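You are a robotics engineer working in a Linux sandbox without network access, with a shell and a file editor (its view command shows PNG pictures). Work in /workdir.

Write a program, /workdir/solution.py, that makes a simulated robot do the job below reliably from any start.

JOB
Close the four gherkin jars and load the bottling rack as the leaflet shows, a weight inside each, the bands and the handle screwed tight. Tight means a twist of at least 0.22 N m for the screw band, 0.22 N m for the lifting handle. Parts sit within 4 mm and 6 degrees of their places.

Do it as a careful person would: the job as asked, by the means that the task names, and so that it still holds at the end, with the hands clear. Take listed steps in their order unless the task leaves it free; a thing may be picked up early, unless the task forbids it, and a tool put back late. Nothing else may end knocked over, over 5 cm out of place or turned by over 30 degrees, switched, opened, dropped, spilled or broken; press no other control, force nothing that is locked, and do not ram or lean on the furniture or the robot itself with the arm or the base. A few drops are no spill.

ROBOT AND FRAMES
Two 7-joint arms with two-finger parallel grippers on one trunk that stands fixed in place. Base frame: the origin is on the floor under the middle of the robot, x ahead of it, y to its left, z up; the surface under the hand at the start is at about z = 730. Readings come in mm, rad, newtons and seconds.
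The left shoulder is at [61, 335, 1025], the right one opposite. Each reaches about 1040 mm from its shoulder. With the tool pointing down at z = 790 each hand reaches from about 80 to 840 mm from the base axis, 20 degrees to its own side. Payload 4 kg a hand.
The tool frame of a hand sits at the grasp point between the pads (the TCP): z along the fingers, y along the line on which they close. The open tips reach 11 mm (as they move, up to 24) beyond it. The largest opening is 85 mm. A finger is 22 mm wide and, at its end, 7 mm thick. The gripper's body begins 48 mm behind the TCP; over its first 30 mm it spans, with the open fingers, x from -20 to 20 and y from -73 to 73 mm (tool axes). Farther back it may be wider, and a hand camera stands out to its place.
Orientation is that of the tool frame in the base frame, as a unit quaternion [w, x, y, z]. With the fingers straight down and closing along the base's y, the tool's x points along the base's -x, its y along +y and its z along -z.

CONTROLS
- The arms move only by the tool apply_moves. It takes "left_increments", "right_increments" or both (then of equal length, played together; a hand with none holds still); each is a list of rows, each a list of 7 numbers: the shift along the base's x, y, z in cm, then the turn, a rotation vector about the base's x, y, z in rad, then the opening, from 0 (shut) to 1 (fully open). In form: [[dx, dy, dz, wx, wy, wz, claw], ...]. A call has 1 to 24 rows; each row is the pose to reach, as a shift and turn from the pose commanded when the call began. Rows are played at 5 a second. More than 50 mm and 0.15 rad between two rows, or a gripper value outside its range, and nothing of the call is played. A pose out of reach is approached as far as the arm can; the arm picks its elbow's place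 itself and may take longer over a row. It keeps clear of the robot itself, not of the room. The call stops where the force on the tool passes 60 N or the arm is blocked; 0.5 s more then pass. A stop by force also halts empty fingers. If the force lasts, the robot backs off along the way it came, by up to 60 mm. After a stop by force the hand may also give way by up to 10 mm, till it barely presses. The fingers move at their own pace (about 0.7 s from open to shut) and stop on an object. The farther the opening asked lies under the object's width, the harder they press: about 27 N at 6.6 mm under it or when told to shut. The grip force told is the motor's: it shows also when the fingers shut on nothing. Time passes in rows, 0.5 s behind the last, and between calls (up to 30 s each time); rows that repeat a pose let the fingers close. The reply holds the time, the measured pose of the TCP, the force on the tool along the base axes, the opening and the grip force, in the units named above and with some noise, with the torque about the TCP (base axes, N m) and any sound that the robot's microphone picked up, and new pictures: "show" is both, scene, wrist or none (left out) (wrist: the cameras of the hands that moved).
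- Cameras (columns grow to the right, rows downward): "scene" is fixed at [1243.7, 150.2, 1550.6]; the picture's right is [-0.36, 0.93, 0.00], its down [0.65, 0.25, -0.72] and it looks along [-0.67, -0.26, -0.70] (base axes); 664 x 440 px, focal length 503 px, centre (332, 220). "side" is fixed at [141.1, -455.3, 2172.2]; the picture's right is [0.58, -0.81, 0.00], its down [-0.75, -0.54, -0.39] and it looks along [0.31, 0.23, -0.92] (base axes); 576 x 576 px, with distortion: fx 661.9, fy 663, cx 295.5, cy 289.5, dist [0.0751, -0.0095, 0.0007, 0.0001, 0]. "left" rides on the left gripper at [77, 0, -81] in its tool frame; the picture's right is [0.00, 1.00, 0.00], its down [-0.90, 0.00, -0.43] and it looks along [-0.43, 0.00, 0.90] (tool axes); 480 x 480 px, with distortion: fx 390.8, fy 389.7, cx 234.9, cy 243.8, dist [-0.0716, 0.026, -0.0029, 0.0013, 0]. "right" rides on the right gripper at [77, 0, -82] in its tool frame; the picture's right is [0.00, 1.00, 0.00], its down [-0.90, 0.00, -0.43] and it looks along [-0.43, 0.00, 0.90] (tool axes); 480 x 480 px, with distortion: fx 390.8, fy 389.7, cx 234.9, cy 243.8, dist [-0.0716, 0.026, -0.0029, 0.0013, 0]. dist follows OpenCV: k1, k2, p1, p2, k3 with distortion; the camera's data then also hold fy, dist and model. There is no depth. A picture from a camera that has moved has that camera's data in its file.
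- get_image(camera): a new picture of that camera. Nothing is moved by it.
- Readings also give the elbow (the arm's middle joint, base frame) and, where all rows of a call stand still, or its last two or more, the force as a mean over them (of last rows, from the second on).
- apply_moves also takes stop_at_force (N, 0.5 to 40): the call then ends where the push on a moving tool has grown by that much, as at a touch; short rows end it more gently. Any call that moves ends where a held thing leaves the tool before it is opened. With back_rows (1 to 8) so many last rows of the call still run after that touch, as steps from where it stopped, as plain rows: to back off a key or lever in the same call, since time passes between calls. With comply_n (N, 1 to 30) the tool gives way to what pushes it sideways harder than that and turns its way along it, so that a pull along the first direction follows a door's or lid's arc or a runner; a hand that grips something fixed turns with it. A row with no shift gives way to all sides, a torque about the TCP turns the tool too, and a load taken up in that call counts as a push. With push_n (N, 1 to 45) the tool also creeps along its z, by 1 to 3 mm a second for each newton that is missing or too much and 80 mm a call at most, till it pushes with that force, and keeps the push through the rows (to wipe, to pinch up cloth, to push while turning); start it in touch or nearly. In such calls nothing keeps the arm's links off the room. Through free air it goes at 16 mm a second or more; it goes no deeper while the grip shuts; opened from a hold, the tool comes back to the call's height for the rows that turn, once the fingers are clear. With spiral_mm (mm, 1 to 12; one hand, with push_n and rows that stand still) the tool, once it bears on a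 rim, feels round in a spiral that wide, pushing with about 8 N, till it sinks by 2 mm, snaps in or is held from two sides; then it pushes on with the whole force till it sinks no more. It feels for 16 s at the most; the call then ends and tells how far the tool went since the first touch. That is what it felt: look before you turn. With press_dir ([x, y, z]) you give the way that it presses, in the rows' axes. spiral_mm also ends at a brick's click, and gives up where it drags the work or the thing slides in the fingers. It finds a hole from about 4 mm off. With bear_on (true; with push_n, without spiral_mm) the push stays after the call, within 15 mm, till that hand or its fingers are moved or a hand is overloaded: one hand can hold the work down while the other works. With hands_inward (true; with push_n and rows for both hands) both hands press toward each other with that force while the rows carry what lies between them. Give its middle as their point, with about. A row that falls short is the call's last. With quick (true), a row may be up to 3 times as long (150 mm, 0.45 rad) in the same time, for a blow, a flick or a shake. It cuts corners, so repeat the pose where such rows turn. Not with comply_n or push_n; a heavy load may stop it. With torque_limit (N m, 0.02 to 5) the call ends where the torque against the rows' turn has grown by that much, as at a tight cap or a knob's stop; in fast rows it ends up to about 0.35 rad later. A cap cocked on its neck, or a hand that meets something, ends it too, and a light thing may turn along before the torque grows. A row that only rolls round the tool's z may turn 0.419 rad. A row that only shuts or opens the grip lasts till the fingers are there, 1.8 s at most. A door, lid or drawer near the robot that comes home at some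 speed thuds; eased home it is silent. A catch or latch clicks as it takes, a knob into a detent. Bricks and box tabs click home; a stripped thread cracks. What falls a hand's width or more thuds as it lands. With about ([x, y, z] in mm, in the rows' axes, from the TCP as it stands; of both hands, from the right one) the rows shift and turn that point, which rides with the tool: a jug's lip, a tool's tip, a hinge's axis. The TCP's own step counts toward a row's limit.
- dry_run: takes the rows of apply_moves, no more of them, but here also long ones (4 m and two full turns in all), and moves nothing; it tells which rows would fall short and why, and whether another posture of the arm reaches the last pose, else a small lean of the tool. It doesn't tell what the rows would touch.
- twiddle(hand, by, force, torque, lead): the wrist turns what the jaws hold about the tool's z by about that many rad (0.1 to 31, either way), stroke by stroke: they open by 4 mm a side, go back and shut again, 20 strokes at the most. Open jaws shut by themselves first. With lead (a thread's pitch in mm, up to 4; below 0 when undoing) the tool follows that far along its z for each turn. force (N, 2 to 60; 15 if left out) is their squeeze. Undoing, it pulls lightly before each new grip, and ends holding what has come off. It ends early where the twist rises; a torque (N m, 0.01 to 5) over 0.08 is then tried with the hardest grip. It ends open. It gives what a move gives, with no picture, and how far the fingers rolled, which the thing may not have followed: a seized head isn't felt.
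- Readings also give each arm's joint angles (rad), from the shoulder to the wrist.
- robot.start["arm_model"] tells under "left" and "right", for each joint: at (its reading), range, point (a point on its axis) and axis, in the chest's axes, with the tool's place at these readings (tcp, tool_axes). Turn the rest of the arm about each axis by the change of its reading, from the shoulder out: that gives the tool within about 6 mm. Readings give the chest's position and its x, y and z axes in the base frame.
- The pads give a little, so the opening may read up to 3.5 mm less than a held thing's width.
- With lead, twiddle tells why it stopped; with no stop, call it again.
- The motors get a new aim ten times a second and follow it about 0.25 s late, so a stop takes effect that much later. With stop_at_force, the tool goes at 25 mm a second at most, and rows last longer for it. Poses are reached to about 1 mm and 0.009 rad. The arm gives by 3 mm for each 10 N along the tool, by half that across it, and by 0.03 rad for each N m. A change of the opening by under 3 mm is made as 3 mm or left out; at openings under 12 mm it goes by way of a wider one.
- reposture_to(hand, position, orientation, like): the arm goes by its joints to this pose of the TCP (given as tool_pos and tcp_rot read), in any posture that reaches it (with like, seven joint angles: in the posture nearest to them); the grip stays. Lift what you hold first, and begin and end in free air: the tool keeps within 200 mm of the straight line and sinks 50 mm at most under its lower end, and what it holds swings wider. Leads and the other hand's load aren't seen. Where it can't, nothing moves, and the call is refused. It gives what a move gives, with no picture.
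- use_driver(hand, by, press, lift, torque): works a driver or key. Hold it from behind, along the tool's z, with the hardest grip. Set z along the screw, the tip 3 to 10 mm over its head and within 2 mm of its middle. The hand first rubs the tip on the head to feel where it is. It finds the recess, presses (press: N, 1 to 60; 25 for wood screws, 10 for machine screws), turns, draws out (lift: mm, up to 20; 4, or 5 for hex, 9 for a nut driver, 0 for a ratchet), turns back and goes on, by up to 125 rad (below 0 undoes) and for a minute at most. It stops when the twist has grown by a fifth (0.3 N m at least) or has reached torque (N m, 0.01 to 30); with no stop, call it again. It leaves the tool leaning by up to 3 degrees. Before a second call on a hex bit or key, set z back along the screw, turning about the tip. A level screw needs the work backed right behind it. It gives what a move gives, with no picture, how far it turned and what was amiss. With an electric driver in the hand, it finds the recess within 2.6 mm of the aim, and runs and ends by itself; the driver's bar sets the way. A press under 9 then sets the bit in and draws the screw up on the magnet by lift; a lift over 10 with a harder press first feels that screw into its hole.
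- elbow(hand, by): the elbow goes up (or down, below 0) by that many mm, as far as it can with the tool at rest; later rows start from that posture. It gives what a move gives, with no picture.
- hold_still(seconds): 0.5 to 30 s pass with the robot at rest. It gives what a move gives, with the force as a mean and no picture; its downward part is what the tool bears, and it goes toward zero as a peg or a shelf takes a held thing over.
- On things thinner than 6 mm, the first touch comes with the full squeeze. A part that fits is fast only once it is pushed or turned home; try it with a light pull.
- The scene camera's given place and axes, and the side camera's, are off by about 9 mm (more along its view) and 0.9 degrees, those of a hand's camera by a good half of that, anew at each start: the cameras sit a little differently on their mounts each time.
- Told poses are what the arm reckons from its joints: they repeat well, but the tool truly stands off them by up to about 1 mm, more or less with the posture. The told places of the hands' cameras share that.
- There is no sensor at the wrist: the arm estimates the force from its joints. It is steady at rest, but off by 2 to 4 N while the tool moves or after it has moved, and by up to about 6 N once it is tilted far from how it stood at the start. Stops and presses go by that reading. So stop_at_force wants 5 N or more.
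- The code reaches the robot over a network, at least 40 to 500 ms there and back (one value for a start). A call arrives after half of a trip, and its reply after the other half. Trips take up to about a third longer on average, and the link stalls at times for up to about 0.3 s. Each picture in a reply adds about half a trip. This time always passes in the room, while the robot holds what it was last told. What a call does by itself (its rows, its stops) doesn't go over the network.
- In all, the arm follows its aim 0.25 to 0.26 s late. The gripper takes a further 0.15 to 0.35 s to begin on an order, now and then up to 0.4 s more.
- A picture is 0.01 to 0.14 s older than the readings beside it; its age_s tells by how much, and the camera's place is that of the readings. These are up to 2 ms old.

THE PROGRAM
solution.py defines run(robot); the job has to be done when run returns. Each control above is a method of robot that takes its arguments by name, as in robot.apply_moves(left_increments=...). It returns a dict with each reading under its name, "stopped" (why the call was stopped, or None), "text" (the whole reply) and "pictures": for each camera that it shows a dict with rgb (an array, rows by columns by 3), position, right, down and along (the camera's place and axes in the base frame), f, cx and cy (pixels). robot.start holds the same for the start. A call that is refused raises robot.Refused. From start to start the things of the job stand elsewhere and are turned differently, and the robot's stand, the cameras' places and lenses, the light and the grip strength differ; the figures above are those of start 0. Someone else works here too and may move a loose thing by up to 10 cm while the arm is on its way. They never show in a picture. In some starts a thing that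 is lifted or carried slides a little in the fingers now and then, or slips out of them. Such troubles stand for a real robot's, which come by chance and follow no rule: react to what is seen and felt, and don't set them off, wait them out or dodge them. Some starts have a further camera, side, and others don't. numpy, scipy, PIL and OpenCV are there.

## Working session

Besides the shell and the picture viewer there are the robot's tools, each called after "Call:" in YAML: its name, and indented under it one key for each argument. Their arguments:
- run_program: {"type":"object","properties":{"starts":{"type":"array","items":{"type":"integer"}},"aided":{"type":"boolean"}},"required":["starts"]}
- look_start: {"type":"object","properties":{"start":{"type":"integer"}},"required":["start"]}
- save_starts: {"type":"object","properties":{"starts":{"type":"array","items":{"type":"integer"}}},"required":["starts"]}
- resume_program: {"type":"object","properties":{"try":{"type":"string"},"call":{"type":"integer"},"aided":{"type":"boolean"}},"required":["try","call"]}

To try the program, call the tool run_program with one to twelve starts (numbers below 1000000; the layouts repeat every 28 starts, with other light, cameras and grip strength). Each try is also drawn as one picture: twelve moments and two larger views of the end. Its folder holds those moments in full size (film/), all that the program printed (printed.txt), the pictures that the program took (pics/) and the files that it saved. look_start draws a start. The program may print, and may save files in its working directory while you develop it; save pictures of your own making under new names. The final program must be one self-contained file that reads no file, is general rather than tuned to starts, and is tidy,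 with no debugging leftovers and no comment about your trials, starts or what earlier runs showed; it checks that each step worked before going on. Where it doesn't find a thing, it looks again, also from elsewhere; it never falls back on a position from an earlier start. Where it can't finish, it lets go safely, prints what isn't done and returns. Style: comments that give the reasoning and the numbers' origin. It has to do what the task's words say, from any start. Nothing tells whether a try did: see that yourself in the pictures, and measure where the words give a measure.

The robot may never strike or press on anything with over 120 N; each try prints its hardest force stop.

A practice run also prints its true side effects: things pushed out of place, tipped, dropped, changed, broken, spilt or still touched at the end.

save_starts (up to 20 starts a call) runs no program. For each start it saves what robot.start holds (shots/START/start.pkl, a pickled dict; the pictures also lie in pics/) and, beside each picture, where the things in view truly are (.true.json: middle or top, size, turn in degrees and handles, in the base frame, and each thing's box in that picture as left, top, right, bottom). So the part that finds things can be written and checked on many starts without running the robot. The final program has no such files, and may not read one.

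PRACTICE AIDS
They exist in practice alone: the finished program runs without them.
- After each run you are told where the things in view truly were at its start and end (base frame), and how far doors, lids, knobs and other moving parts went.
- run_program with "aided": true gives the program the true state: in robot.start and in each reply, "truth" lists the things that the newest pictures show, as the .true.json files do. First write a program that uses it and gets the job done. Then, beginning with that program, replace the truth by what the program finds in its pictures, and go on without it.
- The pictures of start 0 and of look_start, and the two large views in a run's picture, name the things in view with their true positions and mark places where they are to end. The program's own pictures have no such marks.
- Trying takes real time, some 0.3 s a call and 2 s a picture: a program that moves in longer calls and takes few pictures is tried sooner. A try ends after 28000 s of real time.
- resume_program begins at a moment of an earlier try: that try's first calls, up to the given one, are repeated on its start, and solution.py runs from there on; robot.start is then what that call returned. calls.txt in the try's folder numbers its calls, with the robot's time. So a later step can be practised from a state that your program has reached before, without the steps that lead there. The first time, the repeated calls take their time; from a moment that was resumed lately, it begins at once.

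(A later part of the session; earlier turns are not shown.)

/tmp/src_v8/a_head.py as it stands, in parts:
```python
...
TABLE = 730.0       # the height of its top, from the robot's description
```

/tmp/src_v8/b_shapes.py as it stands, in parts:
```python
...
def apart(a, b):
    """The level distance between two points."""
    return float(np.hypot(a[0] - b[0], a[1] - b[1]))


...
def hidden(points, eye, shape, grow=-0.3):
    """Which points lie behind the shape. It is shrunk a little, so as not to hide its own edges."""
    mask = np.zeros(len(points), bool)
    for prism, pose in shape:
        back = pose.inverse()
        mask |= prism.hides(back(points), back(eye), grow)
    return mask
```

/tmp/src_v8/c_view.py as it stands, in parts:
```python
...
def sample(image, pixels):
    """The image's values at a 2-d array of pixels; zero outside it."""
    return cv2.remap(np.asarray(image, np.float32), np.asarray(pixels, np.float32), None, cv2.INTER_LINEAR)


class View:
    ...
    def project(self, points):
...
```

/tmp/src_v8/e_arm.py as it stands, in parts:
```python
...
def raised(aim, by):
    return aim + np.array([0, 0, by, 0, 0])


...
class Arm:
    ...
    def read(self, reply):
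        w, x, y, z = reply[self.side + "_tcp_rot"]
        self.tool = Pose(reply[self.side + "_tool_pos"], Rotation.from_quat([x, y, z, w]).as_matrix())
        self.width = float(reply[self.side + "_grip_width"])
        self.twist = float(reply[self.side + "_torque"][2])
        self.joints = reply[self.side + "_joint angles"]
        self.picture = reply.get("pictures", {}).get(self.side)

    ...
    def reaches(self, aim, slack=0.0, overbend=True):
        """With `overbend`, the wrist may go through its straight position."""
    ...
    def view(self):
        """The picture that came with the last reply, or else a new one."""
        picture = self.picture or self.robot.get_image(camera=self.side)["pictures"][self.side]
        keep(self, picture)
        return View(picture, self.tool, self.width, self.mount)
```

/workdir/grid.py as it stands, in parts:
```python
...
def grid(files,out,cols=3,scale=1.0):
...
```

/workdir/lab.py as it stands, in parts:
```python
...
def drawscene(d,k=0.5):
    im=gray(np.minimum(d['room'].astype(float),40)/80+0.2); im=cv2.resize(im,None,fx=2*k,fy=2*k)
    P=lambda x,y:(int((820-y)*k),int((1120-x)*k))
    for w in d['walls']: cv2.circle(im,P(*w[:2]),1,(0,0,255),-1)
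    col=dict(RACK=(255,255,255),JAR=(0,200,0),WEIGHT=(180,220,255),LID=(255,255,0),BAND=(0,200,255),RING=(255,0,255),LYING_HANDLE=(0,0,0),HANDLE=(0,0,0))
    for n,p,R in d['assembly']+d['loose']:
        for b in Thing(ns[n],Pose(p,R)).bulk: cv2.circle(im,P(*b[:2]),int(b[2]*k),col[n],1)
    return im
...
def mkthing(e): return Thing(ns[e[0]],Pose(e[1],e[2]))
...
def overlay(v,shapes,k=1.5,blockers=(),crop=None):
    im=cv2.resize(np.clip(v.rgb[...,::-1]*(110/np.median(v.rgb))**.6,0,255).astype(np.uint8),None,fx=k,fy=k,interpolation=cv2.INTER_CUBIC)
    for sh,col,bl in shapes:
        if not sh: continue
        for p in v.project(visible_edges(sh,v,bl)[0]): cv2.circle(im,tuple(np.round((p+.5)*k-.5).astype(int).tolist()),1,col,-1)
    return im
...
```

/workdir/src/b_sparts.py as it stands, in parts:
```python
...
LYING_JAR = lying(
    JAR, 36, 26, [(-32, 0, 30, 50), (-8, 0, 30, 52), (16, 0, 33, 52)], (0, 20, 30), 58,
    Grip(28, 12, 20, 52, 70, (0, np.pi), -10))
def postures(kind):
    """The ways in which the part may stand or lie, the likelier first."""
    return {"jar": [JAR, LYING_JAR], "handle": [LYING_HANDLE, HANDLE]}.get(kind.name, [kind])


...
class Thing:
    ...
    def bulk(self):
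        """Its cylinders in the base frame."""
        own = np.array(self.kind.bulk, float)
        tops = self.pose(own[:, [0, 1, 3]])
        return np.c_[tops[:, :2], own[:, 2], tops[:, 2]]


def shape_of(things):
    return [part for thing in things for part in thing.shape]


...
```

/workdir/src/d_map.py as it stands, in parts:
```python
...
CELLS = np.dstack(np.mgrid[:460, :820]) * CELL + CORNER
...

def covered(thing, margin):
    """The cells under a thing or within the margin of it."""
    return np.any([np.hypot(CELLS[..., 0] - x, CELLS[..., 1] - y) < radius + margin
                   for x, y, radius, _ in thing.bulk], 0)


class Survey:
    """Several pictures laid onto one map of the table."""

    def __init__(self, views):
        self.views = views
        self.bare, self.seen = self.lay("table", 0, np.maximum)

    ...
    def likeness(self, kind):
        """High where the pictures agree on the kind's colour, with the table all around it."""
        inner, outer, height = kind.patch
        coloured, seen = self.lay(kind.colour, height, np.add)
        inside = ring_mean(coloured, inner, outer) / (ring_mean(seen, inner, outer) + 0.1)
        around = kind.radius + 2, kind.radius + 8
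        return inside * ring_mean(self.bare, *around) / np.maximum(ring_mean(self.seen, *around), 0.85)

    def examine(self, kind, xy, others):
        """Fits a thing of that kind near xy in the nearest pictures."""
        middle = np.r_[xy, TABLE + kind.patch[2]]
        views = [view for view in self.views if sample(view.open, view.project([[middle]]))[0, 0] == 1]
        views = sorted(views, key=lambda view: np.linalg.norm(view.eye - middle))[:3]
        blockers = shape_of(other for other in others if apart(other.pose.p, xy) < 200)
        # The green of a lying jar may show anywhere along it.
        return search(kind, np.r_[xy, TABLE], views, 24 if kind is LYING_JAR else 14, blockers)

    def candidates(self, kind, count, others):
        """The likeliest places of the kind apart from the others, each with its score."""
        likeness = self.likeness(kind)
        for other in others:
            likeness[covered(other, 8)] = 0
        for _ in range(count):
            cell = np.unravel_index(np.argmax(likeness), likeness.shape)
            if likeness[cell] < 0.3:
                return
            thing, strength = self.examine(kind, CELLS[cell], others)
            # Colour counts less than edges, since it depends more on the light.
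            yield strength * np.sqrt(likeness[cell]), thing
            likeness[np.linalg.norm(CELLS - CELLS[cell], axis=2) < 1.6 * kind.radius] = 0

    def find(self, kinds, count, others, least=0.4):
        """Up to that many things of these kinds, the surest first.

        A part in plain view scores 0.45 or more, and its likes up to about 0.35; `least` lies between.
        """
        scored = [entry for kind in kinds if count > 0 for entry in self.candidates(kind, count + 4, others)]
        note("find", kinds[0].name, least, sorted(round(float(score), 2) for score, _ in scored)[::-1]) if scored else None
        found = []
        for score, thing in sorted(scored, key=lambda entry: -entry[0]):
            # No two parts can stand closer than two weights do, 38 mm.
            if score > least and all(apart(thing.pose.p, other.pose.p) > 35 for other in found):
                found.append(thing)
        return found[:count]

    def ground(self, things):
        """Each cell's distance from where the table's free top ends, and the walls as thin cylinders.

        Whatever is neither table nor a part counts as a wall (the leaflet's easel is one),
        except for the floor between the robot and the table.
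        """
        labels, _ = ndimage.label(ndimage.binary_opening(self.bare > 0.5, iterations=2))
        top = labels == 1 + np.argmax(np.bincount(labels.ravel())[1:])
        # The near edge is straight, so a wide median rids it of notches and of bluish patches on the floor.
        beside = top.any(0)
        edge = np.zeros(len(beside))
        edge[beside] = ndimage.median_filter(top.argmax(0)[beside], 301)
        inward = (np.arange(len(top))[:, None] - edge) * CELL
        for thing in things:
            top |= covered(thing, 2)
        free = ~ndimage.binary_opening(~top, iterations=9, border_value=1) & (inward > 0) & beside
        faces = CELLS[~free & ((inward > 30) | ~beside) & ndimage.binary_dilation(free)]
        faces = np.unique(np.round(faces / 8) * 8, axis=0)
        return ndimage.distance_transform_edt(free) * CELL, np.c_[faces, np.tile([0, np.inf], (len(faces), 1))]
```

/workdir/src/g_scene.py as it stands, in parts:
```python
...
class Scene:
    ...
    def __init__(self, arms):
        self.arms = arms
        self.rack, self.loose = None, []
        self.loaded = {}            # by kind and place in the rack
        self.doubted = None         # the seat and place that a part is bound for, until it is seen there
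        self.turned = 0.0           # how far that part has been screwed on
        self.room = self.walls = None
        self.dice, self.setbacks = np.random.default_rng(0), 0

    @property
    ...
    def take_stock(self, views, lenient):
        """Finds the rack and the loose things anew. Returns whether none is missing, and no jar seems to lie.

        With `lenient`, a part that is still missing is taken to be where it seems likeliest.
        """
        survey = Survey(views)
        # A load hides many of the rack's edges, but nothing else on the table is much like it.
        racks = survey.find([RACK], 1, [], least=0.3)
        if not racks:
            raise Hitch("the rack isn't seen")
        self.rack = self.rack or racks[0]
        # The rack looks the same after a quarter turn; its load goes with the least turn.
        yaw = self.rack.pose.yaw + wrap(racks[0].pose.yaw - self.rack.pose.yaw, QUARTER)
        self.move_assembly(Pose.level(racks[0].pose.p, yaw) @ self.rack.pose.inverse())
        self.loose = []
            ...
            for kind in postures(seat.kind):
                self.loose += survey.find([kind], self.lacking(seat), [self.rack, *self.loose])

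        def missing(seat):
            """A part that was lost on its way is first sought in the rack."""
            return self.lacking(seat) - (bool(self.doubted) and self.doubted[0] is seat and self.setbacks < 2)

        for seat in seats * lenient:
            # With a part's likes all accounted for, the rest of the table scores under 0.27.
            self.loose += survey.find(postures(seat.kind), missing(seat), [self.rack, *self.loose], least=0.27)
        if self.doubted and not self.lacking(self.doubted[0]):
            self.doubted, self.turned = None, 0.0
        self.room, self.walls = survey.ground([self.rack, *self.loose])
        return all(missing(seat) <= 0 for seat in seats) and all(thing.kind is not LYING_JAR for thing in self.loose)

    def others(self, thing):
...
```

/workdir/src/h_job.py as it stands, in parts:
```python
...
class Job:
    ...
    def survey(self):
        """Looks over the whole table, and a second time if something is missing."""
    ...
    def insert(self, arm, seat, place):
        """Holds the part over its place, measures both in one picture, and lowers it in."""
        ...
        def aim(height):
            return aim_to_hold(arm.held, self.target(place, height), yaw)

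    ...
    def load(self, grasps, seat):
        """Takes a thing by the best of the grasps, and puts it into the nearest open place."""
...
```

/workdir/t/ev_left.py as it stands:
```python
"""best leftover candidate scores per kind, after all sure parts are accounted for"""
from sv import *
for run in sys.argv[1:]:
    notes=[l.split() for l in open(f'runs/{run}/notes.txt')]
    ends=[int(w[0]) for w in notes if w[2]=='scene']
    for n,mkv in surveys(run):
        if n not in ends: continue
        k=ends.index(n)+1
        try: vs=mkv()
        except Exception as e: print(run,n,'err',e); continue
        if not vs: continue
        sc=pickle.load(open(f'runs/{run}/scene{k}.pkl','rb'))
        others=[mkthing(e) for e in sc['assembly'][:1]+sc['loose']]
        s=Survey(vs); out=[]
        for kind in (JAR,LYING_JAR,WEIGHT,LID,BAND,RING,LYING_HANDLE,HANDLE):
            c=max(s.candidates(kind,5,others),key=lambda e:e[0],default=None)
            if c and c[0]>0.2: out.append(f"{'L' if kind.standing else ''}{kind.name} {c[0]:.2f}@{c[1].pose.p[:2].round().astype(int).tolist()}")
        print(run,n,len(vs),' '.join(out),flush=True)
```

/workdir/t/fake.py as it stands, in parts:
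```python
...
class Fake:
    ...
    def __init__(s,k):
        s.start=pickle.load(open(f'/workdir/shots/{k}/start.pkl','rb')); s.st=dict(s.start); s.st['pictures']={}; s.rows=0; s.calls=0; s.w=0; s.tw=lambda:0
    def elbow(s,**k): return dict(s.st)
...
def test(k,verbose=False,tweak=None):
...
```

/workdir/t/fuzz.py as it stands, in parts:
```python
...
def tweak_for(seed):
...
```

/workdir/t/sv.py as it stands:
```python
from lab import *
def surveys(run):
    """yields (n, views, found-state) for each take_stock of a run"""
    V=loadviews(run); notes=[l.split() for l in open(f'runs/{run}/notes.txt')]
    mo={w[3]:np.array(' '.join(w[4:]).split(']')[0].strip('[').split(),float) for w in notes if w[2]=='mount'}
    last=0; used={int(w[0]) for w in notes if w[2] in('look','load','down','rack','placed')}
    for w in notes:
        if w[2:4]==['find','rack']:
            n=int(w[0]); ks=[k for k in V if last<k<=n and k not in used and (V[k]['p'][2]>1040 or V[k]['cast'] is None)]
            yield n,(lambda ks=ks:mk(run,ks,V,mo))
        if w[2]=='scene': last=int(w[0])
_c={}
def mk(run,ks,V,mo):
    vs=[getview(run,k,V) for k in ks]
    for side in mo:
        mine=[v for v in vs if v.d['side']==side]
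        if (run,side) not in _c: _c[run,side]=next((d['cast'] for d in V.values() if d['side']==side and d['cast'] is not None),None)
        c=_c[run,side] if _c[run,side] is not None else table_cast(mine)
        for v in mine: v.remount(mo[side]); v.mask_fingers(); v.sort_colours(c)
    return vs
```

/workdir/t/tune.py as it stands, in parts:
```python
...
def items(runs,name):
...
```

```bash
cd /workdir && python3 - <<'E'
def sub(f,a,b):
    s=open(f).read(); assert s.count(a)==1,(f,a,s.count(a)); open(f,'w').write(s.replace(a,b))
sub('src/g_scene.py','''self.doubted[0] is seat and self.setbacks < 2)''','''self.doubted[0] is seat and self.setbacks < 3)''')
sub('src/g_scene.py','''            """A part that was lost on its way is first sought in the rack."""''','''            """A part that was lost on its way is first sought in the rack, twice."""''')
sub('src/g_scene.py','''            # With a part's likes all accounted for, the rest of the table scores under 0.27.
            self.loose += survey.find(postures(seat.kind), missing(seat), [self.rack, *self.loose], least=0.27)
''','''            # With all other parts accounted for, little on the table scores as much as 0.29.
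            self.loose += survey.find(postures(seat.kind), missing(seat), [self.rack, *self.loose], least=0.29)
''')
sub('src/g_scene.py','''        survey = Survey(views)
''','''        survey = Survey(views, self.top)
''')
sub('src/g_scene.py','''        return all(missing(seat) <= 0 for seat in seats) and all(thing.kind is not LYING_JAR for thing in self.loose)
''','''        if any(missing(seat) > 0 for seat in seats) or any(thing.kind is LYING_JAR for thing in self.loose):
            return False
        self.top = self.room > 0
        return True
''')
sub('src/g_scene.py','''        self.room = self.walls = None
''','''        self.room = self.walls = None
        self.top = True             # the cells where the table was free when last nothing was missing
''')
sub('src/d_map.py','''    def __init__(self, views):
        self.views = views
''','''    def __init__(self, views, top):
        """Off the known `top` a likeness counts half, for the leaflet has pictures of the parts."""
        self.views, self.prior = views, np.where(top, 1, 0.5)
''')
sub('src/d_map.py','''        likeness = self.likeness(kind)
        for other''','''        likeness = self.likeness(kind) * self.prior
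        for other''')
s=open('t/ev_left.py').read()
s=s.replace("ends=[int(w[0]) for w in notes if w[2]=='scene']","ends=[int(w[0]) for w in notes if w[2:3]==['scene']]; top=pickle.load(open(f'runs/{run}/scene1.pkl','rb'))['room']>0").replace("Survey(vs)","Survey(vs,top)")
open('t/ev_left.py','w').write(s)
s=open('t/sv.py').read().replace("notes=[l.split() for l in open(f'runs/{run}/notes.txt')]","notes=[l.split() for l in open(f'runs/{run}/notes.txt') if len(l.split())>2]")
open('t/sv.py','w').write(s)
E
export PYTHONPATH=$PYTHONPATH:/workdir; (timeout 550 python3 t/ev_left.py 036_start3018 036_start3021 036_start3030 036_start3031 > /tmp/l1.txt 2>&1 & timeout 550 python3 t/ev_left.py 036_start3013 036_start3039 036_start3048 028_start1015 028_start1026 028_start1027 > /tmp/l2.txt 2>&1 & wait); cat /tmp/l1.txt /tmp/l2.txt
```

```text
036_start3018 25 18 Ljar 0.29@[1107, 530] lid 0.21@[1061, -10] handle 0.28@[431, -189]
036_start3018 60 24 jar 0.33@[411, 25] Ljar 0.37@[408, 25] handle 0.27@[429, -190]
036_start3018 134 24 jar 0.34@[415, 22] Ljar 0.33@[407, 25] Lhandle 0.24@[1067, -533] handle 0.28@[427, -190]
036_start3018 165 24 jar 0.36@[412, 26] Ljar 0.34@[408, 25] weight 0.21@[787, -80] handle 0.25@[425, -176]
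036_start3018 196 24 jar 0.33@[416, 28] Ljar 0.33@[408, 25] Lhandle 0.21@[989, -58] handle 0.28@[425, -190]
036_start3018 227 24 jar 0.34@[416, 22] Ljar 0.35@[416, 29] Lhandle 0.27@[1066, -532] handle 0.29@[1053, -530]
036_start3021 23 18 Ljar 0.22@[827, 286] Lhandle 0.26@[952, -319] handle 0.26@[1070, 477]
036_start3021 58 12 jar 0.20@[1065, -149] Ljar 0.28@[831, -162] weight 0.26@[796, -302] Lhandle 0.30@[1081, -249] handle 0.27@[1066, -135]
036_start3021 346 12 Lhandle 0.24@[1083, 490] handle 0.37@[1037, -264]
036_start3021 363 12 jar 0.23@[1066, 102] Ljar 0.32@[1106, -210] lid 0.21@[949, -298] Lhandle 0.31@[983, -335] handle 0.27@[1067, -232]
036_start3030 25 18 jar 0.20@[1114, 248] Ljar 0.31@[831, 399] lid 0.22@[1011, 6] Lhandle 0.21@[1057, -54] handle 0.24@[488, -227]
036_start3031 25 18 Ljar 0.26@[853, 261] lid 0.20@[1063, -142] handle 0.26@[458, -143]
036_start3013 23 18 Ljar 0.29@[622, 532] weight 0.25@[913, -152] lid 0.22@[910, -168] Lhandle 0.20@[1073, -154] handle 0.29@[515, -106]
036_start3039 23 18 Ljar 0.28@[869, 283] lid 0.20@[1070, -156] handle 0.30@[441, -280]
036_start3039 79 12 Ljar 0.39@[947, 284] weight 0.21@[759, -150] handle 0.28@[428, -291]
036_start3048 23 18 jar 0.21@[1069, -508] Ljar 0.30@[1107, -536] Lhandle 0.29@[423, -18] handle 0.28@[1068, -437]
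028_start1015 24 18 jar 0.21@[659, 282] Ljar 0.24@[857, 289] lid 0.21@[1079, -161] handle 0.29@[476, -137]
028_start1015 83 12 jar 0.21@[1060, -64] Ljar 0.29@[850, 267] weight 0.22@[763, -126] handle 0.23@[485, -133]
028_start1026 24 18 Ljar 0.26@[628, 570] lid 0.23@[982, -25] handle 0.27@[1054, -521]
028_start1027 24 18 jar 0.23@[1113, 402] Ljar 0.33@[906, 354] weight 0.23@[837, -202] Lhandle 0.23@[666, 253] handle 0.30@[1102, 245]
```

```bash
cd /workdir && export PYTHONPATH=$PYTHONPATH:/workdir; cat > /tmp/e.py <<'E'
import sys; sys.path.insert(0,'t')
from sv import *
import pickle
run='036_start3039'
n,mkv=list(surveys(run))[-1]; vs=mkv()
sc=pickle.load(open(f'runs/{run}/scene2.pkl','rb')); s1=pickle.load(open(f'runs/{run}/scene1.pkl','rb'))
others=[mkthing(e) for e in sc['assembly'][:1]+sc['loose']]
s=Survey(vs,s1['room']>0)
c=max(s.candidates(LYING_JAR,5,others),key=lambda e:e[0]); t=c[1]; print(c[0],t.pose.p)
p=t.pose.p+(0,0,30)
vv=sorted([v for v in vs if sample(v.open,v.project([[p]]))[0,0]==1],key=lambda v:np.linalg.norm(v.eye-p))[:2]
ims=[overlay(v,[(t.shape,(0,0,255),[])],1) for v in vv]+[cv2.resize(drawscene(s1),(640,480))[:,80:560].copy()]
grid.grid(ims,'/tmp/g.png',3)
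E
python3 /tmp/e.py
```

```text
0.3931652491884548 [946.95375325 283.56130023 730.        ]
```

View /tmp/g.png

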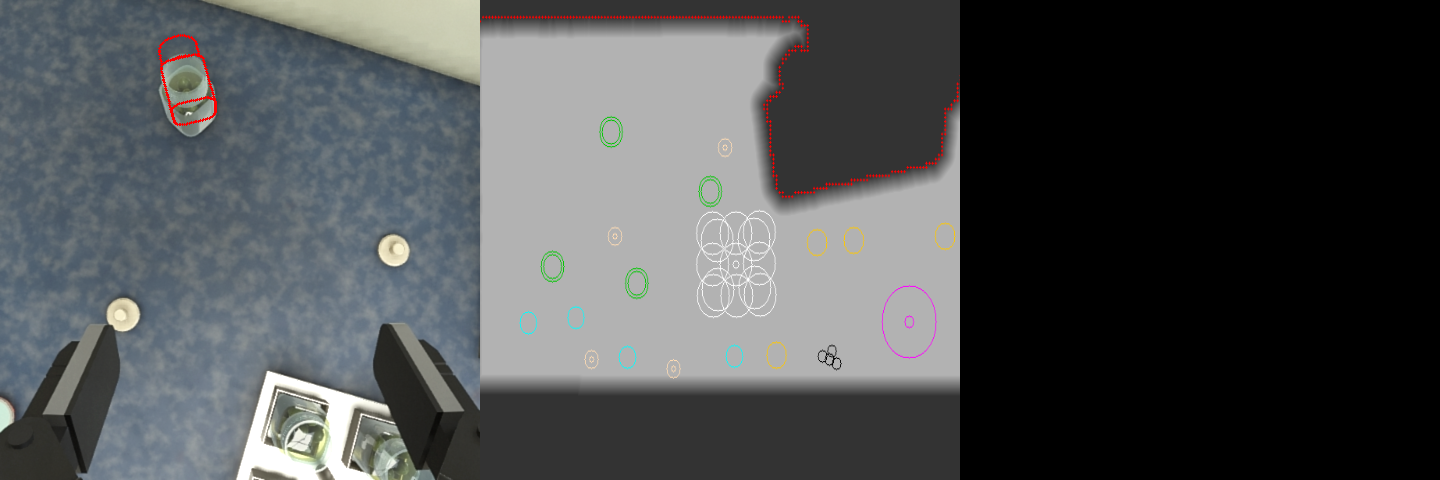

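```bash
cd /workdir && python3 - <<'E'
def sub(f,a,b):
    s=open(f).read(); assert s.count(a)==1,(f,a,s.count(a)); open(f,'w').write(s.replace(a,b))
sub('src/d_map.py','''        """Fits a thing of that kind near xy in the nearest pictures."""
        middle = np.r_[xy, TABLE + kind.patch[2]]
        views = [view for view in self.views if sample(view.open, view.project([[middle]]))[0, 0] == 1]
        views = sorted(views, key=lambda view: np.linalg.norm(view.eye - middle))[:3]
        blockers = shape_of(other for other in others if apart(other.pose.p, xy) < 200)
''','''        """Fits a thing of that kind near xy in the nearest pictures in which no other stands before it."""
        middle = np.r_[xy, TABLE + kind.patch[2]]
        blockers = shape_of(other for other in others if apart(other.pose.p, xy) < 200)
        views = [view for view in self.views if sample(view.open, view.project([[middle]]))[0, 0] == 1
                 and not hidden(middle[None], view.eye, blockers)[0]]
        views = sorted(views, key=lambda view: np.linalg.norm(view.eye - middle))[:3]
''')
sub('src/d_map.py','''        """Off the known `top` a likeness counts half, for the leaflet has pictures of the parts."""
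''','''        """Off the table's known `top` a likeness counts half: easel and floor have the parts' colours too."""
''')
E
export PYTHONPATH=$PYTHONPATH:/workdir; (timeout 550 python3 t/ev_left.py 036_start3018 036_start3021 036_start3030 036_start3031 > /tmp/l1.txt 2>&1 & timeout 550 python3 t/ev_left.py 036_start3013 036_start3039 036_start3048 028_start1015 028_start1026 028_start1027 > /tmp/l2.txt 2>&1 & wait); cat /tmp/l1.txt /tmp/l2.txt; cat t/ev_same.py t/mkscenes.py
```

```text
036_start3018 25 18 Ljar 0.29@[1107, 530] lid 0.21@[1061, -10] handle 0.28@[431, -189]
036_start3018 60 24 jar 0.33@[411, 25] Ljar 0.37@[408, 25] handle 0.27@[429, -190]
036_start3018 134 24 jar 0.34@[415, 22] Ljar 0.33@[407, 25] Lhandle 0.24@[1067, -533] handle 0.28@[427, -190]
036_start3018 165 24 jar 0.36@[412, 26] Ljar 0.34@[408, 25] weight 0.21@[787, -80] handle 0.25@[425, -176]
036_start3018 196 24 jar 0.33@[416, 28] Ljar 0.33@[408, 25] Lhandle 0.21@[989, -58] handle 0.28@[425, -190]
036_start3018 227 24 jar 0.34@[416, 22] Ljar 0.35@[416, 29] Lhandle 0.27@[1066, -532] handle 0.29@[1053, -530]
036_start3021 23 18 Ljar 0.22@[822, 274] Lhandle 0.26@[952, -319] handle 0.26@[1070, 477]
036_start3021 58 12 jar 0.20@[1065, -149] Ljar 0.21@[1106, -125] weight 0.26@[796, -302] Lhandle 0.30@[1081, -249] handle 0.27@[1066, -135]
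036_start3021 346 12 Lhandle 0.24@[1083, 490] handle 0.37@[1037, -264]
036_start3021 363 12 jar 0.23@[1066, 102] Ljar 0.32@[1106, -210] lid 0.21@[949, -298] Lhandle 0.31@[983, -335] handle 0.27@[1067, -232]
036_start3030 25 18 jar 0.20@[1114, 248] Ljar 0.26@[743, 514] lid 0.22@[1011, 6] Lhandle 0.21@[1057, -54] handle 0.24@[488, -227]
036_start3031 25 18 Ljar 0.26@[879, 263] lid 0.20@[1063, -142] handle 0.26@[458, -143]
036_start3013 23 18 Ljar 0.31@[615, 537] weight 0.25@[913, -152] lid 0.22@[910, -168] Lhandle 0.20@[1073, -154] handle 0.29@[515, -106]
036_start3039 23 18 Ljar 0.28@[866, 284] lid 0.20@[1070, -156] handle 0.30@[441, -280]
036_start3039 79 12 Ljar 0.20@[1105, 569] weight 0.21@[759, -150] handle 0.28@[428, -291]
036_start3048 23 18 jar 0.21@[1069, -508] Ljar 0.30@[1107, -536] Lhandle 0.29@[423, -18] handle 0.28@[1068, -437]
028_start1015 24 18 jar 0.22@[659, 283] Ljar 0.25@[650, 273] lid 0.21@[1079, -161] handle 0.29@[476, -137]
028_start1015 83 12 jar 0.21@[1060, -64] Ljar 0.39@[848, 263] weight 0.22@[763, -126] handle 0.23@[485, -133]
028_start1026 24 18 Ljar 0.33@[780, 290] lid 0.23@[982, -25] handle 0.27@[1054, -521]
028_start1027 24 18 jar 0.23@[1113, 402] Ljar 0.30@[914, 311] weight 0.23@[837, -202] Lhandle 0.22@[687, -760] handle 0.30@[1102, 245]
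from lab import *
import re,glob,os
R=[]
for path in sorted(glob.glob('runs/02[5-7]_start*')):
    run=os.path.basename(path)
    V=loadviews(run)
    for l in open(f'runs/{run}/notes.txt'):
        w=l.split()
        if w[2]=='look' and w[3] in('jar','handle'):
            v=getview(run,int(w[0]),V); st=v.d['state']; xy=[float(x) for x in re.search(r'\[(.*?)\]',l)[1].split()]
            things=list(map(mkthing,st['loose']+st['assembly']))
            t=min(things,key=lambda o:apart(o.pose.p,xy))
            if t.kind.name!=w[3] or t.pose.p[2]>TABLE+3: continue
            nb=shape_of(o for o in things if o is not t and apart(o.pose.p,xy)<160)
            p0=t.pose.p.copy()
            s=settle(t,[v],9,np.degrees(8/t.kind.radius),nb)
            r,b=search(t.kind,p0,[v],22,nb)
            R.append((round(b-s,3),run,w[0],w[3],round(s,2),round(b,2),round(apart(r.pose.p,t.pose.p),1),round(np.degrees(wrap(r.pose.yaw-t.pose.yaw,t.kind.period)))))
R.sort(reverse=True)
print(len(R))
for r in R[:12]: print(r)
print('big turns'); 
for r in R:
    if abs(r[-1])>6: print(r)
from lab import *
names={id(v):k for k,v in ns.items() if isinstance(v,Kind)}
for s in SS[int(sys.argv[1])::2]:
    sc=Scene([]); ok=sc.take_stock(allviews(s))
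    f=lambda t:(names[id(t.kind)],t.pose.p,t.pose.R)
    pickle.dump(dict(assembly=[f(sc.rack)],loose=[f(t) for t in sc.loose],room=sc.room.astype(np.float16),walls=sc.walls),open(f'scenes/{s}.pkl','wb'))
    print(s,ok,len(sc.loose),len(sc.walls))
```

```bash
cd /workdir && export PYTHONPATH=$PYTHONPATH:/workdir; cat > /tmp/e.py <<'E'
import sys; sys.path.insert(0,'t')
from sv import *
import pickle
ims=[]
for run,i in (('028_start1015',1),('028_start1026',0),('036_start3013',0)):
    n,mkv=list(surveys(run))[i]; vs=mkv()
    sc=pickle.load(open(f'runs/{run}/scene{i+1}.pkl','rb')); s1=pickle.load(open(f'runs/{run}/scene1.pkl','rb'))
    others=[mkthing(e) for e in sc['assembly'][:1]+sc['loose']]
    s=Survey(vs,s1['room']>0)
    ex=s.examine; log=[]
    def examine(kind,xy,others):
        r=ex(kind,xy,others); log.append((r[0],xy,r[1])); return r
    s.examine=examine
    c=max(s.candidates(LYING_JAR,5,others),key=lambda e:e[0]); t=c[1]; xy,st=[(l[1],l[2]) for l in log if l[0] is t][0]; print(c[0],t.pose.p,xy,st)
    p=np.r_[xy,TABLE+30]; bl=shape_of(o for o in others if apart(o.pose.p,xy)<200)
    vv=sorted([v for v in vs if sample(v.open,v.project([[p]]))[0,0]==1 and not hidden(p[None],v.eye,bl)[0]],key=lambda v:np.linalg.norm(v.eye-p))[:2]
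    print(len(vv))
    ims+=[overlay(v,[(t.shape,(0,0,255),bl)],1) for v in vv]
grid.grid(ims,'/tmp/g.png',3)
E
python3 /tmp/e.py
```

```text
0.3931524003393973 [848.11810098 263.43349318 730.        ] [878. 294.] 0.5782988628586693
1
0.3308493944735979 [780.03256787 290.43252798 730.        ] [804. 260.] 0.4909707751309554
1
0.30775295129913705 [614.66695813 537.20991356 730.        ] [646. 554.] 0.4421475959204906
1
```

View /tmp/g.png

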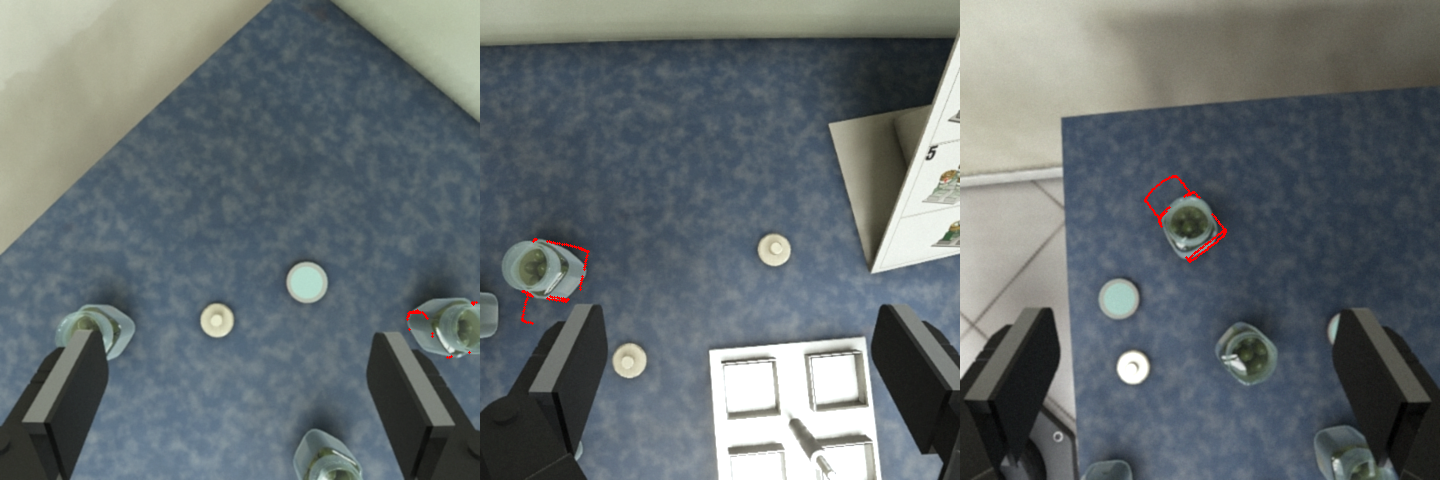

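```bash
cd /workdir && python3 - <<'E'
def sub(f,a,b):
    s=open(f).read(); assert s.count(a)==1,(f,a,s.count(a)); open(f,'w').write(s.replace(a,b))
sub('src/d_map.py','''        """Fits a thing of that kind near xy in the nearest pictures in which no other stands before it."""
        middle = np.r_[xy, TABLE + kind.patch[2]]
        blockers = shape_of(other for other in others if apart(other.pose.p, xy) < 200)
        views = [view for view in self.views if sample(view.open, view.project([[middle]]))[0, 0] == 1
                 and not hidden(middle[None], view.eye, blockers)[0]]
        views = sorted(views, key=lambda view: np.linalg.norm(view.eye - middle))[:3]
''','''        """Fits a thing of that kind near xy in the nearest pictures."""
        middle = np.r_[xy, TABLE + kind.patch[2]]
        views = [view for view in self.views if sample(view.open, view.project([[middle]]))[0, 0] == 1]
        views = sorted(views, key=lambda view: np.linalg.norm(view.eye - middle))[:3]
        blockers = shape_of(other for other in others if apart(other.pose.p, xy) < 200)
''')
sub('src/d_map.py','''def covered(thing, margin):
    """The cells under a thing or within the margin of it."""
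    return np.any([np.hypot(CELLS[..., 0] - x, CELLS[..., 1] - y) < radius + margin
                   for x, y, radius, _ in thing.bulk], 0)


''','')
sub('src/d_map.py','likeness[covered(other, 8)] = 0','likeness[other.gap(CELLS) < 8] = 0')
sub('src/d_map.py','top |= covered(thing, 2)','top |= thing.gap(CELLS) < 2')
sub('src/d_map.py','''            # No two parts can stand closer than two weights do, 38 mm.
            if score > least and all(apart(thing.pose.p, other.pose.p) > 35 for other in found):
''','''            # A fit may have slid onto a thing that is already known.
            if score > least and all(other.gap(thing.pose.p) > 5 for other in others + found):
''')
sub('src/b_sparts.py','''        return np.c_[tops[:, :2], own[:, 2], tops[:, 2]]
''','''        return np.c_[tops[:, :2], own[:, 2], tops[:, 2]]

    def gap(self, points):
        """The level distance of points from its cylinders."""
        return np.min([np.hypot(points[..., 0] - x, points[..., 1] - y) - radius for x, y, radius, _ in self.bulk], 0)
''')
s=open('t/ev_left.py').read()
s=s.replace("c=max(s.candidates(kind,5,others),key","c=max((e for e in s.candidates(kind,5,others) if all(o.gap(e[1].pose.p)>5 for o in others)),key")
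open('t/ev_left.py','w').write(s)
E
grep -n covered -r src; export PYTHONPATH=$PYTHONPATH:/workdir; (timeout 550 python3 t/ev_left.py 036_start3018 036_start3021 036_start3030 036_start3031 > /tmp/l1.txt 2>&1 & timeout 550 python3 t/ev_left.py 036_start3013 036_start3039 036_start3048 028_start1015 028_start1026 028_start1027 > /tmp/l2.txt 2>&1 & wait); cat /tmp/l1.txt /tmp/l2.txt
```

```text
036_start3018 25 18 Ljar 0.29@[1107, 530] lid 0.21@[1061, -10]
036_start3018 60 24 jar 0.33@[411, 25] Ljar 0.37@[408, 25] handle 0.24@[1050, -571]
036_start3018 134 24 jar 0.34@[415, 22] Ljar 0.33@[407, 25] Lhandle 0.24@[1067, -533] handle 0.26@[1053, -530]
036_start3018 165 24 jar 0.36@[412, 26] Ljar 0.34@[408, 25] weight 0.21@[787, -80]
036_start3018 196 24 jar 0.33@[416, 28] Ljar 0.33@[408, 25] Lhandle 0.21@[989, -58] handle 0.26@[1047, -569]
036_start3018 227 24 jar 0.34@[416, 22] Ljar 0.35@[416, 29] Lhandle 0.27@[1066, -532] handle 0.29@[1053, -530]
036_start3021 23 18 Lhandle 0.26@[952, -319] handle 0.26@[1070, 477]
036_start3021 58 12 jar 0.20@[1065, -149] Ljar 0.21@[1106, -125] weight 0.26@[796, -302] Lhandle 0.30@[1081, -249] handle 0.27@[1066, -135]
036_start3021 346 12 Lhandle 0.24@[1083, 490] handle 0.37@[1037, -264]
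036_start3021 363 12 jar 0.23@[1066, 102] Ljar 0.32@[1106, -210] lid 0.21@[949, -298] Lhandle 0.31@[983, -335] handle 0.27@[1067, -232]
036_start3030 25 18 jar 0.20@[1114, 248] lid 0.22@[1011, 6] Lhandle 0.21@[1057, -54]
036_start3031 25 18 lid 0.20@[1063, -142] handle 0.23@[360, -12]
036_start3013 23 18 weight 0.25@[913, -152] lid 0.22@[910, -168] Lhandle 0.20@[1073, -154] handle 0.27@[1056, -143]
036_start3039 23 18 lid 0.20@[1070, -156] handle 0.22@[959, -148]
036_start3039 79 12 Ljar 0.20@[1105, 569] weight 0.21@[759, -150] handle 0.23@[1066, -57]
036_start3048 23 18 jar 0.21@[1069, -508] Ljar 0.30@[1107, -536] Lhandle 0.25@[1067, -438] handle 0.28@[1068, -437]
028_start1015 24 18 Ljar 0.22@[686, 266] lid 0.21@[1079, -161] handle 0.22@[356, 23]
028_start1015 83 12 jar 0.21@[1060, -64] weight 0.22@[763, -126]
028_start1026 24 18 Ljar 0.25@[1089, 56] lid 0.23@[982, -25] handle 0.27@[1054, -521]
028_start1027 24 18 jar 0.23@[1113, 402] Ljar 0.33@[906, 354] weight 0.23@[837, -202] Lhandle 0.22@[687, -760] handle 0.30@[1102, 245]
```

```bash
cd /workdir && python3 - <<'E'
def sub(f,a,b):
    s=open(f).read(); assert s.count(a)==1,(f,a,s.count(a)); open(f,'w').write(s.replace(a,b))
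sub('t/fake.py',"s.st['pictures']={};","s.st['pictures']={}; s.st['left_joint angles']=[abs(q) if i==1 else q for i,q in enumerate(s.st['left_joint angles'])];")
E
export PYTHONPATH=$PYTHONPATH:/workdir; cat > /tmp/f1.py <<'E'
import sys,io,contextlib; sys.path.insert(0,'t')
src=open('t/fuzz.py').read().split('for seed in range')[0]
exec(src)
for seed in map(int,sys.argv[1:]):
    out=io.StringIO()
    with contextlib.redirect_stdout(out): test(280+seed%28,tweak=tweak_for(seed))
    L=[l for l in out.getvalue().splitlines() if 'is tight' not in l]
    print(seed,' | '.join(l[:130] for l in L),flush=True)
E
python3 /tmp/f1.py 1 29 85 149 141 41 7
```

```text
1 Setback: there is no free way for the hand | Setback: there is no free way for the hand | 281 ok 3s rows 3213 calls 384 [799. -81.] [570.   0.] jR0* hL0* jL0* RACKR24 RACKR12 RACKR12 RACKR0 jL24* wL12* hL0* hL50*
29 Setback: there is no free way for the hand | Setback: there is no free way for the hand | 281 ok 3s rows 3184 calls 385 [799. -81.] [570.   0.] jR0* jL0* hR0* RACKR24 RACKR12 RACKR12 RACKR0 jL24* wL35* bR35* hR0* hR50*
85 Setback: there is no free way for the hand | Setback: there is no free way for the hand | 281 ok 2s rows 3084 calls 370 [799. -81.] [570.   0.] jR0* jL0* hR0* RACKR24 RACKR12 RACKR12 RACKR0 jL12* wL35* hR50*
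149 Setback: there is no free way for the hand | Setback: there is no free way for the hand | 289 ok 3s rows 3009 calls 350 [614. -12.] [570.   0.] jR0* jL0* RACKL0 jL12* jR24* lL12* hL50*
141 Setback: there is no free way for the hand | Setback: there is no free way for the hand | Setback: there is no free way for the hand | Setback: there is no free way for the hand | Setback: there is no free way for the hand | 281 LEFT 2s rows 2073 calls 276 [799. -81.] [570.   0.] jR0* hR0* jL0* RACKL35 RACKL24 RACKL12 RACKL0 jL24* wL35*
41 Setback: no way is found to fetch the handle | Setback: no way is found to fetch the handle | Setback: no way is found to fetch the handle | Setback: no way is found to fetch the handle | Setback: no way is found to fetch the handle | 293 LEFT 2s rows 2349 calls 293 [ 552. -121.] [520. -60.] lL0* RACKL0 jL24* wL24* wL24*
7 287 ok 2s rows 2960 calls 353 [773.  89.] [520.  60.] jL0* wL0* RACKL24 RACKL12 RACKL0 RACKL0 jL24* lL12* hR50*
```

```bash
cd /workdir && export PYTHONPATH=$PYTHONPATH:/workdir; cat > /tmp/f2.py <<'E'
import sys,io,contextlib; sys.path.insert(0,'t')
src=open('t/fuzz.py').read().split('for seed in range')[0]
exec(src)
tr=Job.travel
def travel(s,arm,end,**k):
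    try: return tr(s,arm,end,**k)
    except Hitch:
        print('FAIL',arm.side,'load',arm.load and arm.load.kind.name,'from',arm.aim.round(2),'to',end.round(2),'reach end',arm.reaches(end),[arm.reaches(raised(end,h),slack=14) for h in (20,40,60,80)],'start',[arm.reaches(raised(arm.aim,h),slack=14) for h in (0,20,40,60,80)]); raise
Job.travel=travel
names={id(v):k for k,v in ns.items() if isinstance(v,Kind)}
ims=[]
for seed in map(int,sys.argv[1:]):
    out=io.StringIO()
    with contextlib.redirect_stdout(out): job=test(280+seed%28,tweak=tweak_for(seed))
    print(seed,'\n'.join(l for l in out.getvalue().splitlines() if 'FAIL' in l or 'rows' in l))
    sc=job.scene; f=lambda t:(names[id(t.kind)],t.pose.p,t.pose.R)
    ims.append(drawscene(dict(assembly=[f(sc.rack)],loose=[f(t) for t in sc.loose],room=sc.room,walls=sc.walls)))
    print([(t.kind.name,t.pose.p[:2].round(),round(np.degrees(t.pose.yaw))) for t in sc.loose if t.kind.name=='handle'])
cv2.imwrite('/tmp/g.png',np.vstack(ims[-2:]))
E
python3 /tmp/f2.py 1 29 85 149 141 41
```

```text
1 FAIL right load None from [610.58  52.64 900.    -2.26   0.  ] to [ 731.12 -527.87  817.12   -3.14    0.  ] reach end True [True, True, True, True] start [True, True, True, True, True]
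FAIL right load None from [610.58  52.64 950.    -2.26   0.  ] to [ 731.12 -527.87  817.12   -3.14    0.  ] reach end True [True, True, True, True] start [True, True, True, False, False]
281 ok 2s rows 3213 calls 384 [799. -81.] [570.   0.] jR0* hL0* jL0* RACKR24 RACKR12 RACKR12 RACKR0 jL24* wL12* hL0* hL50*
[]
29 FAIL right load None from [622.64 -40.58 900.    -3.83   0.  ] to [ 731.12 -527.87  817.12   -3.14    0.  ] reach end True [True, True, True, True] start [True, True, True, True, True]
FAIL right load None from [622.64 -40.58 950.    -3.83   0.  ] to [ 731.12 -527.87  817.12   -3.14    0.  ] reach end True [True, True, True, True] start [True, True, True, True, True]
281 ok 3s rows 3184 calls 385 [799. -81.] [570.   0.] jR0* jL0* hR0* RACKR24 RACKR12 RACKR12 RACKR0 jL24* wL35* bR35* hR0* hR50*
[]
85 FAIL right load None from [610.58  52.64 900.    -2.26   0.  ] to [ 731.12 -527.87  817.12   -3.14    0.  ] reach end True [True, True, True, True] start [True, True, True, True, True]
FAIL right load None from [610.58  52.64 950.    -2.26   0.  ] to [ 731.12 -527.87  817.12   -3.14    0.  ] reach end True [True, True, True, True] start [True, True, True, False, False]
281 ok 2s rows 3084 calls 370 [799. -81.] [570.   0.] jR0* jL0* hR0* RACKR24 RACKR12 RACKR12 RACKR0 jL12* wL35* hR50*
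[]
149 FAIL right load None from [570.    -0.   919.    -3.52  -0.  ] to [ 598.32 -230.86  816.65   -5.04    0.87] reach end True [np.False_, np.False_, np.False_, np.False_] start [True, True, True, True, True]
FAIL right load None from [570.    -0.   950.    -3.52  -0.  ] to [ 598.32 -230.86  816.65   -5.04    0.87] reach end True [np.False_, np.False_, np.False_, np.False_] start [True, True, True, True, True]
289 ok 3s rows 3009 calls 350 [614. -12.] [570.   0.] jR0* jL0* RACKL0 jL12* jR24* lL12* hL50*
[]
141 FAIL right load None from [610.58  52.64 900.    -2.26   0.  ] to [ 731.12 -527.87  817.12   -3.14    0.  ] reach end True [True, True, True, True] start [True, True, True, True, True]
FAIL right load None from [610.58  52.64 950.    -2.26   0.  ] to [ 731.12 -527.87  817.12   -3.14    0.  ] reach end True [True, True, True, True] start [True, True, True, False, False]
FAIL right load None from [610.58  52.64 950.    -2.26   0.  ] to [ 731.12 -527.87  817.12   -3.14    0.  ] reach end True [True, True, True, True] start [True, True, True, False, False]
FAIL right load None from [610.58  52.64 950.    -2.26   0.  ] to [ 731.12 -527.87  817.12   -3.14    0.  ] reach end True [True, True, True, True] start [True, True, True, False, False]
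FAIL right load None from [610.58  52.64 950.    -2.26   0.  ] to [ 731.12 -527.87  817.12   -3.14    0.  ] reach end True [True, True, True, True] start [True, True, True, False, False]
281 LEFT 2s rows 2073 calls 276 [799. -81.] [570.   0.] jR0* hR0* jL0* RACKL35 RACKL24 RACKL12 RACKL0 jL24* wL35*
[('handle', array([ 640., -200.]), -179)]
41 293 LEFT 1s rows 2349 calls 293 [ 552. -121.] [520. -60.] lL0* RACKL0 jL24* wL24* wL24*
[('handle', array([ 748., -599.]), 34)]
```

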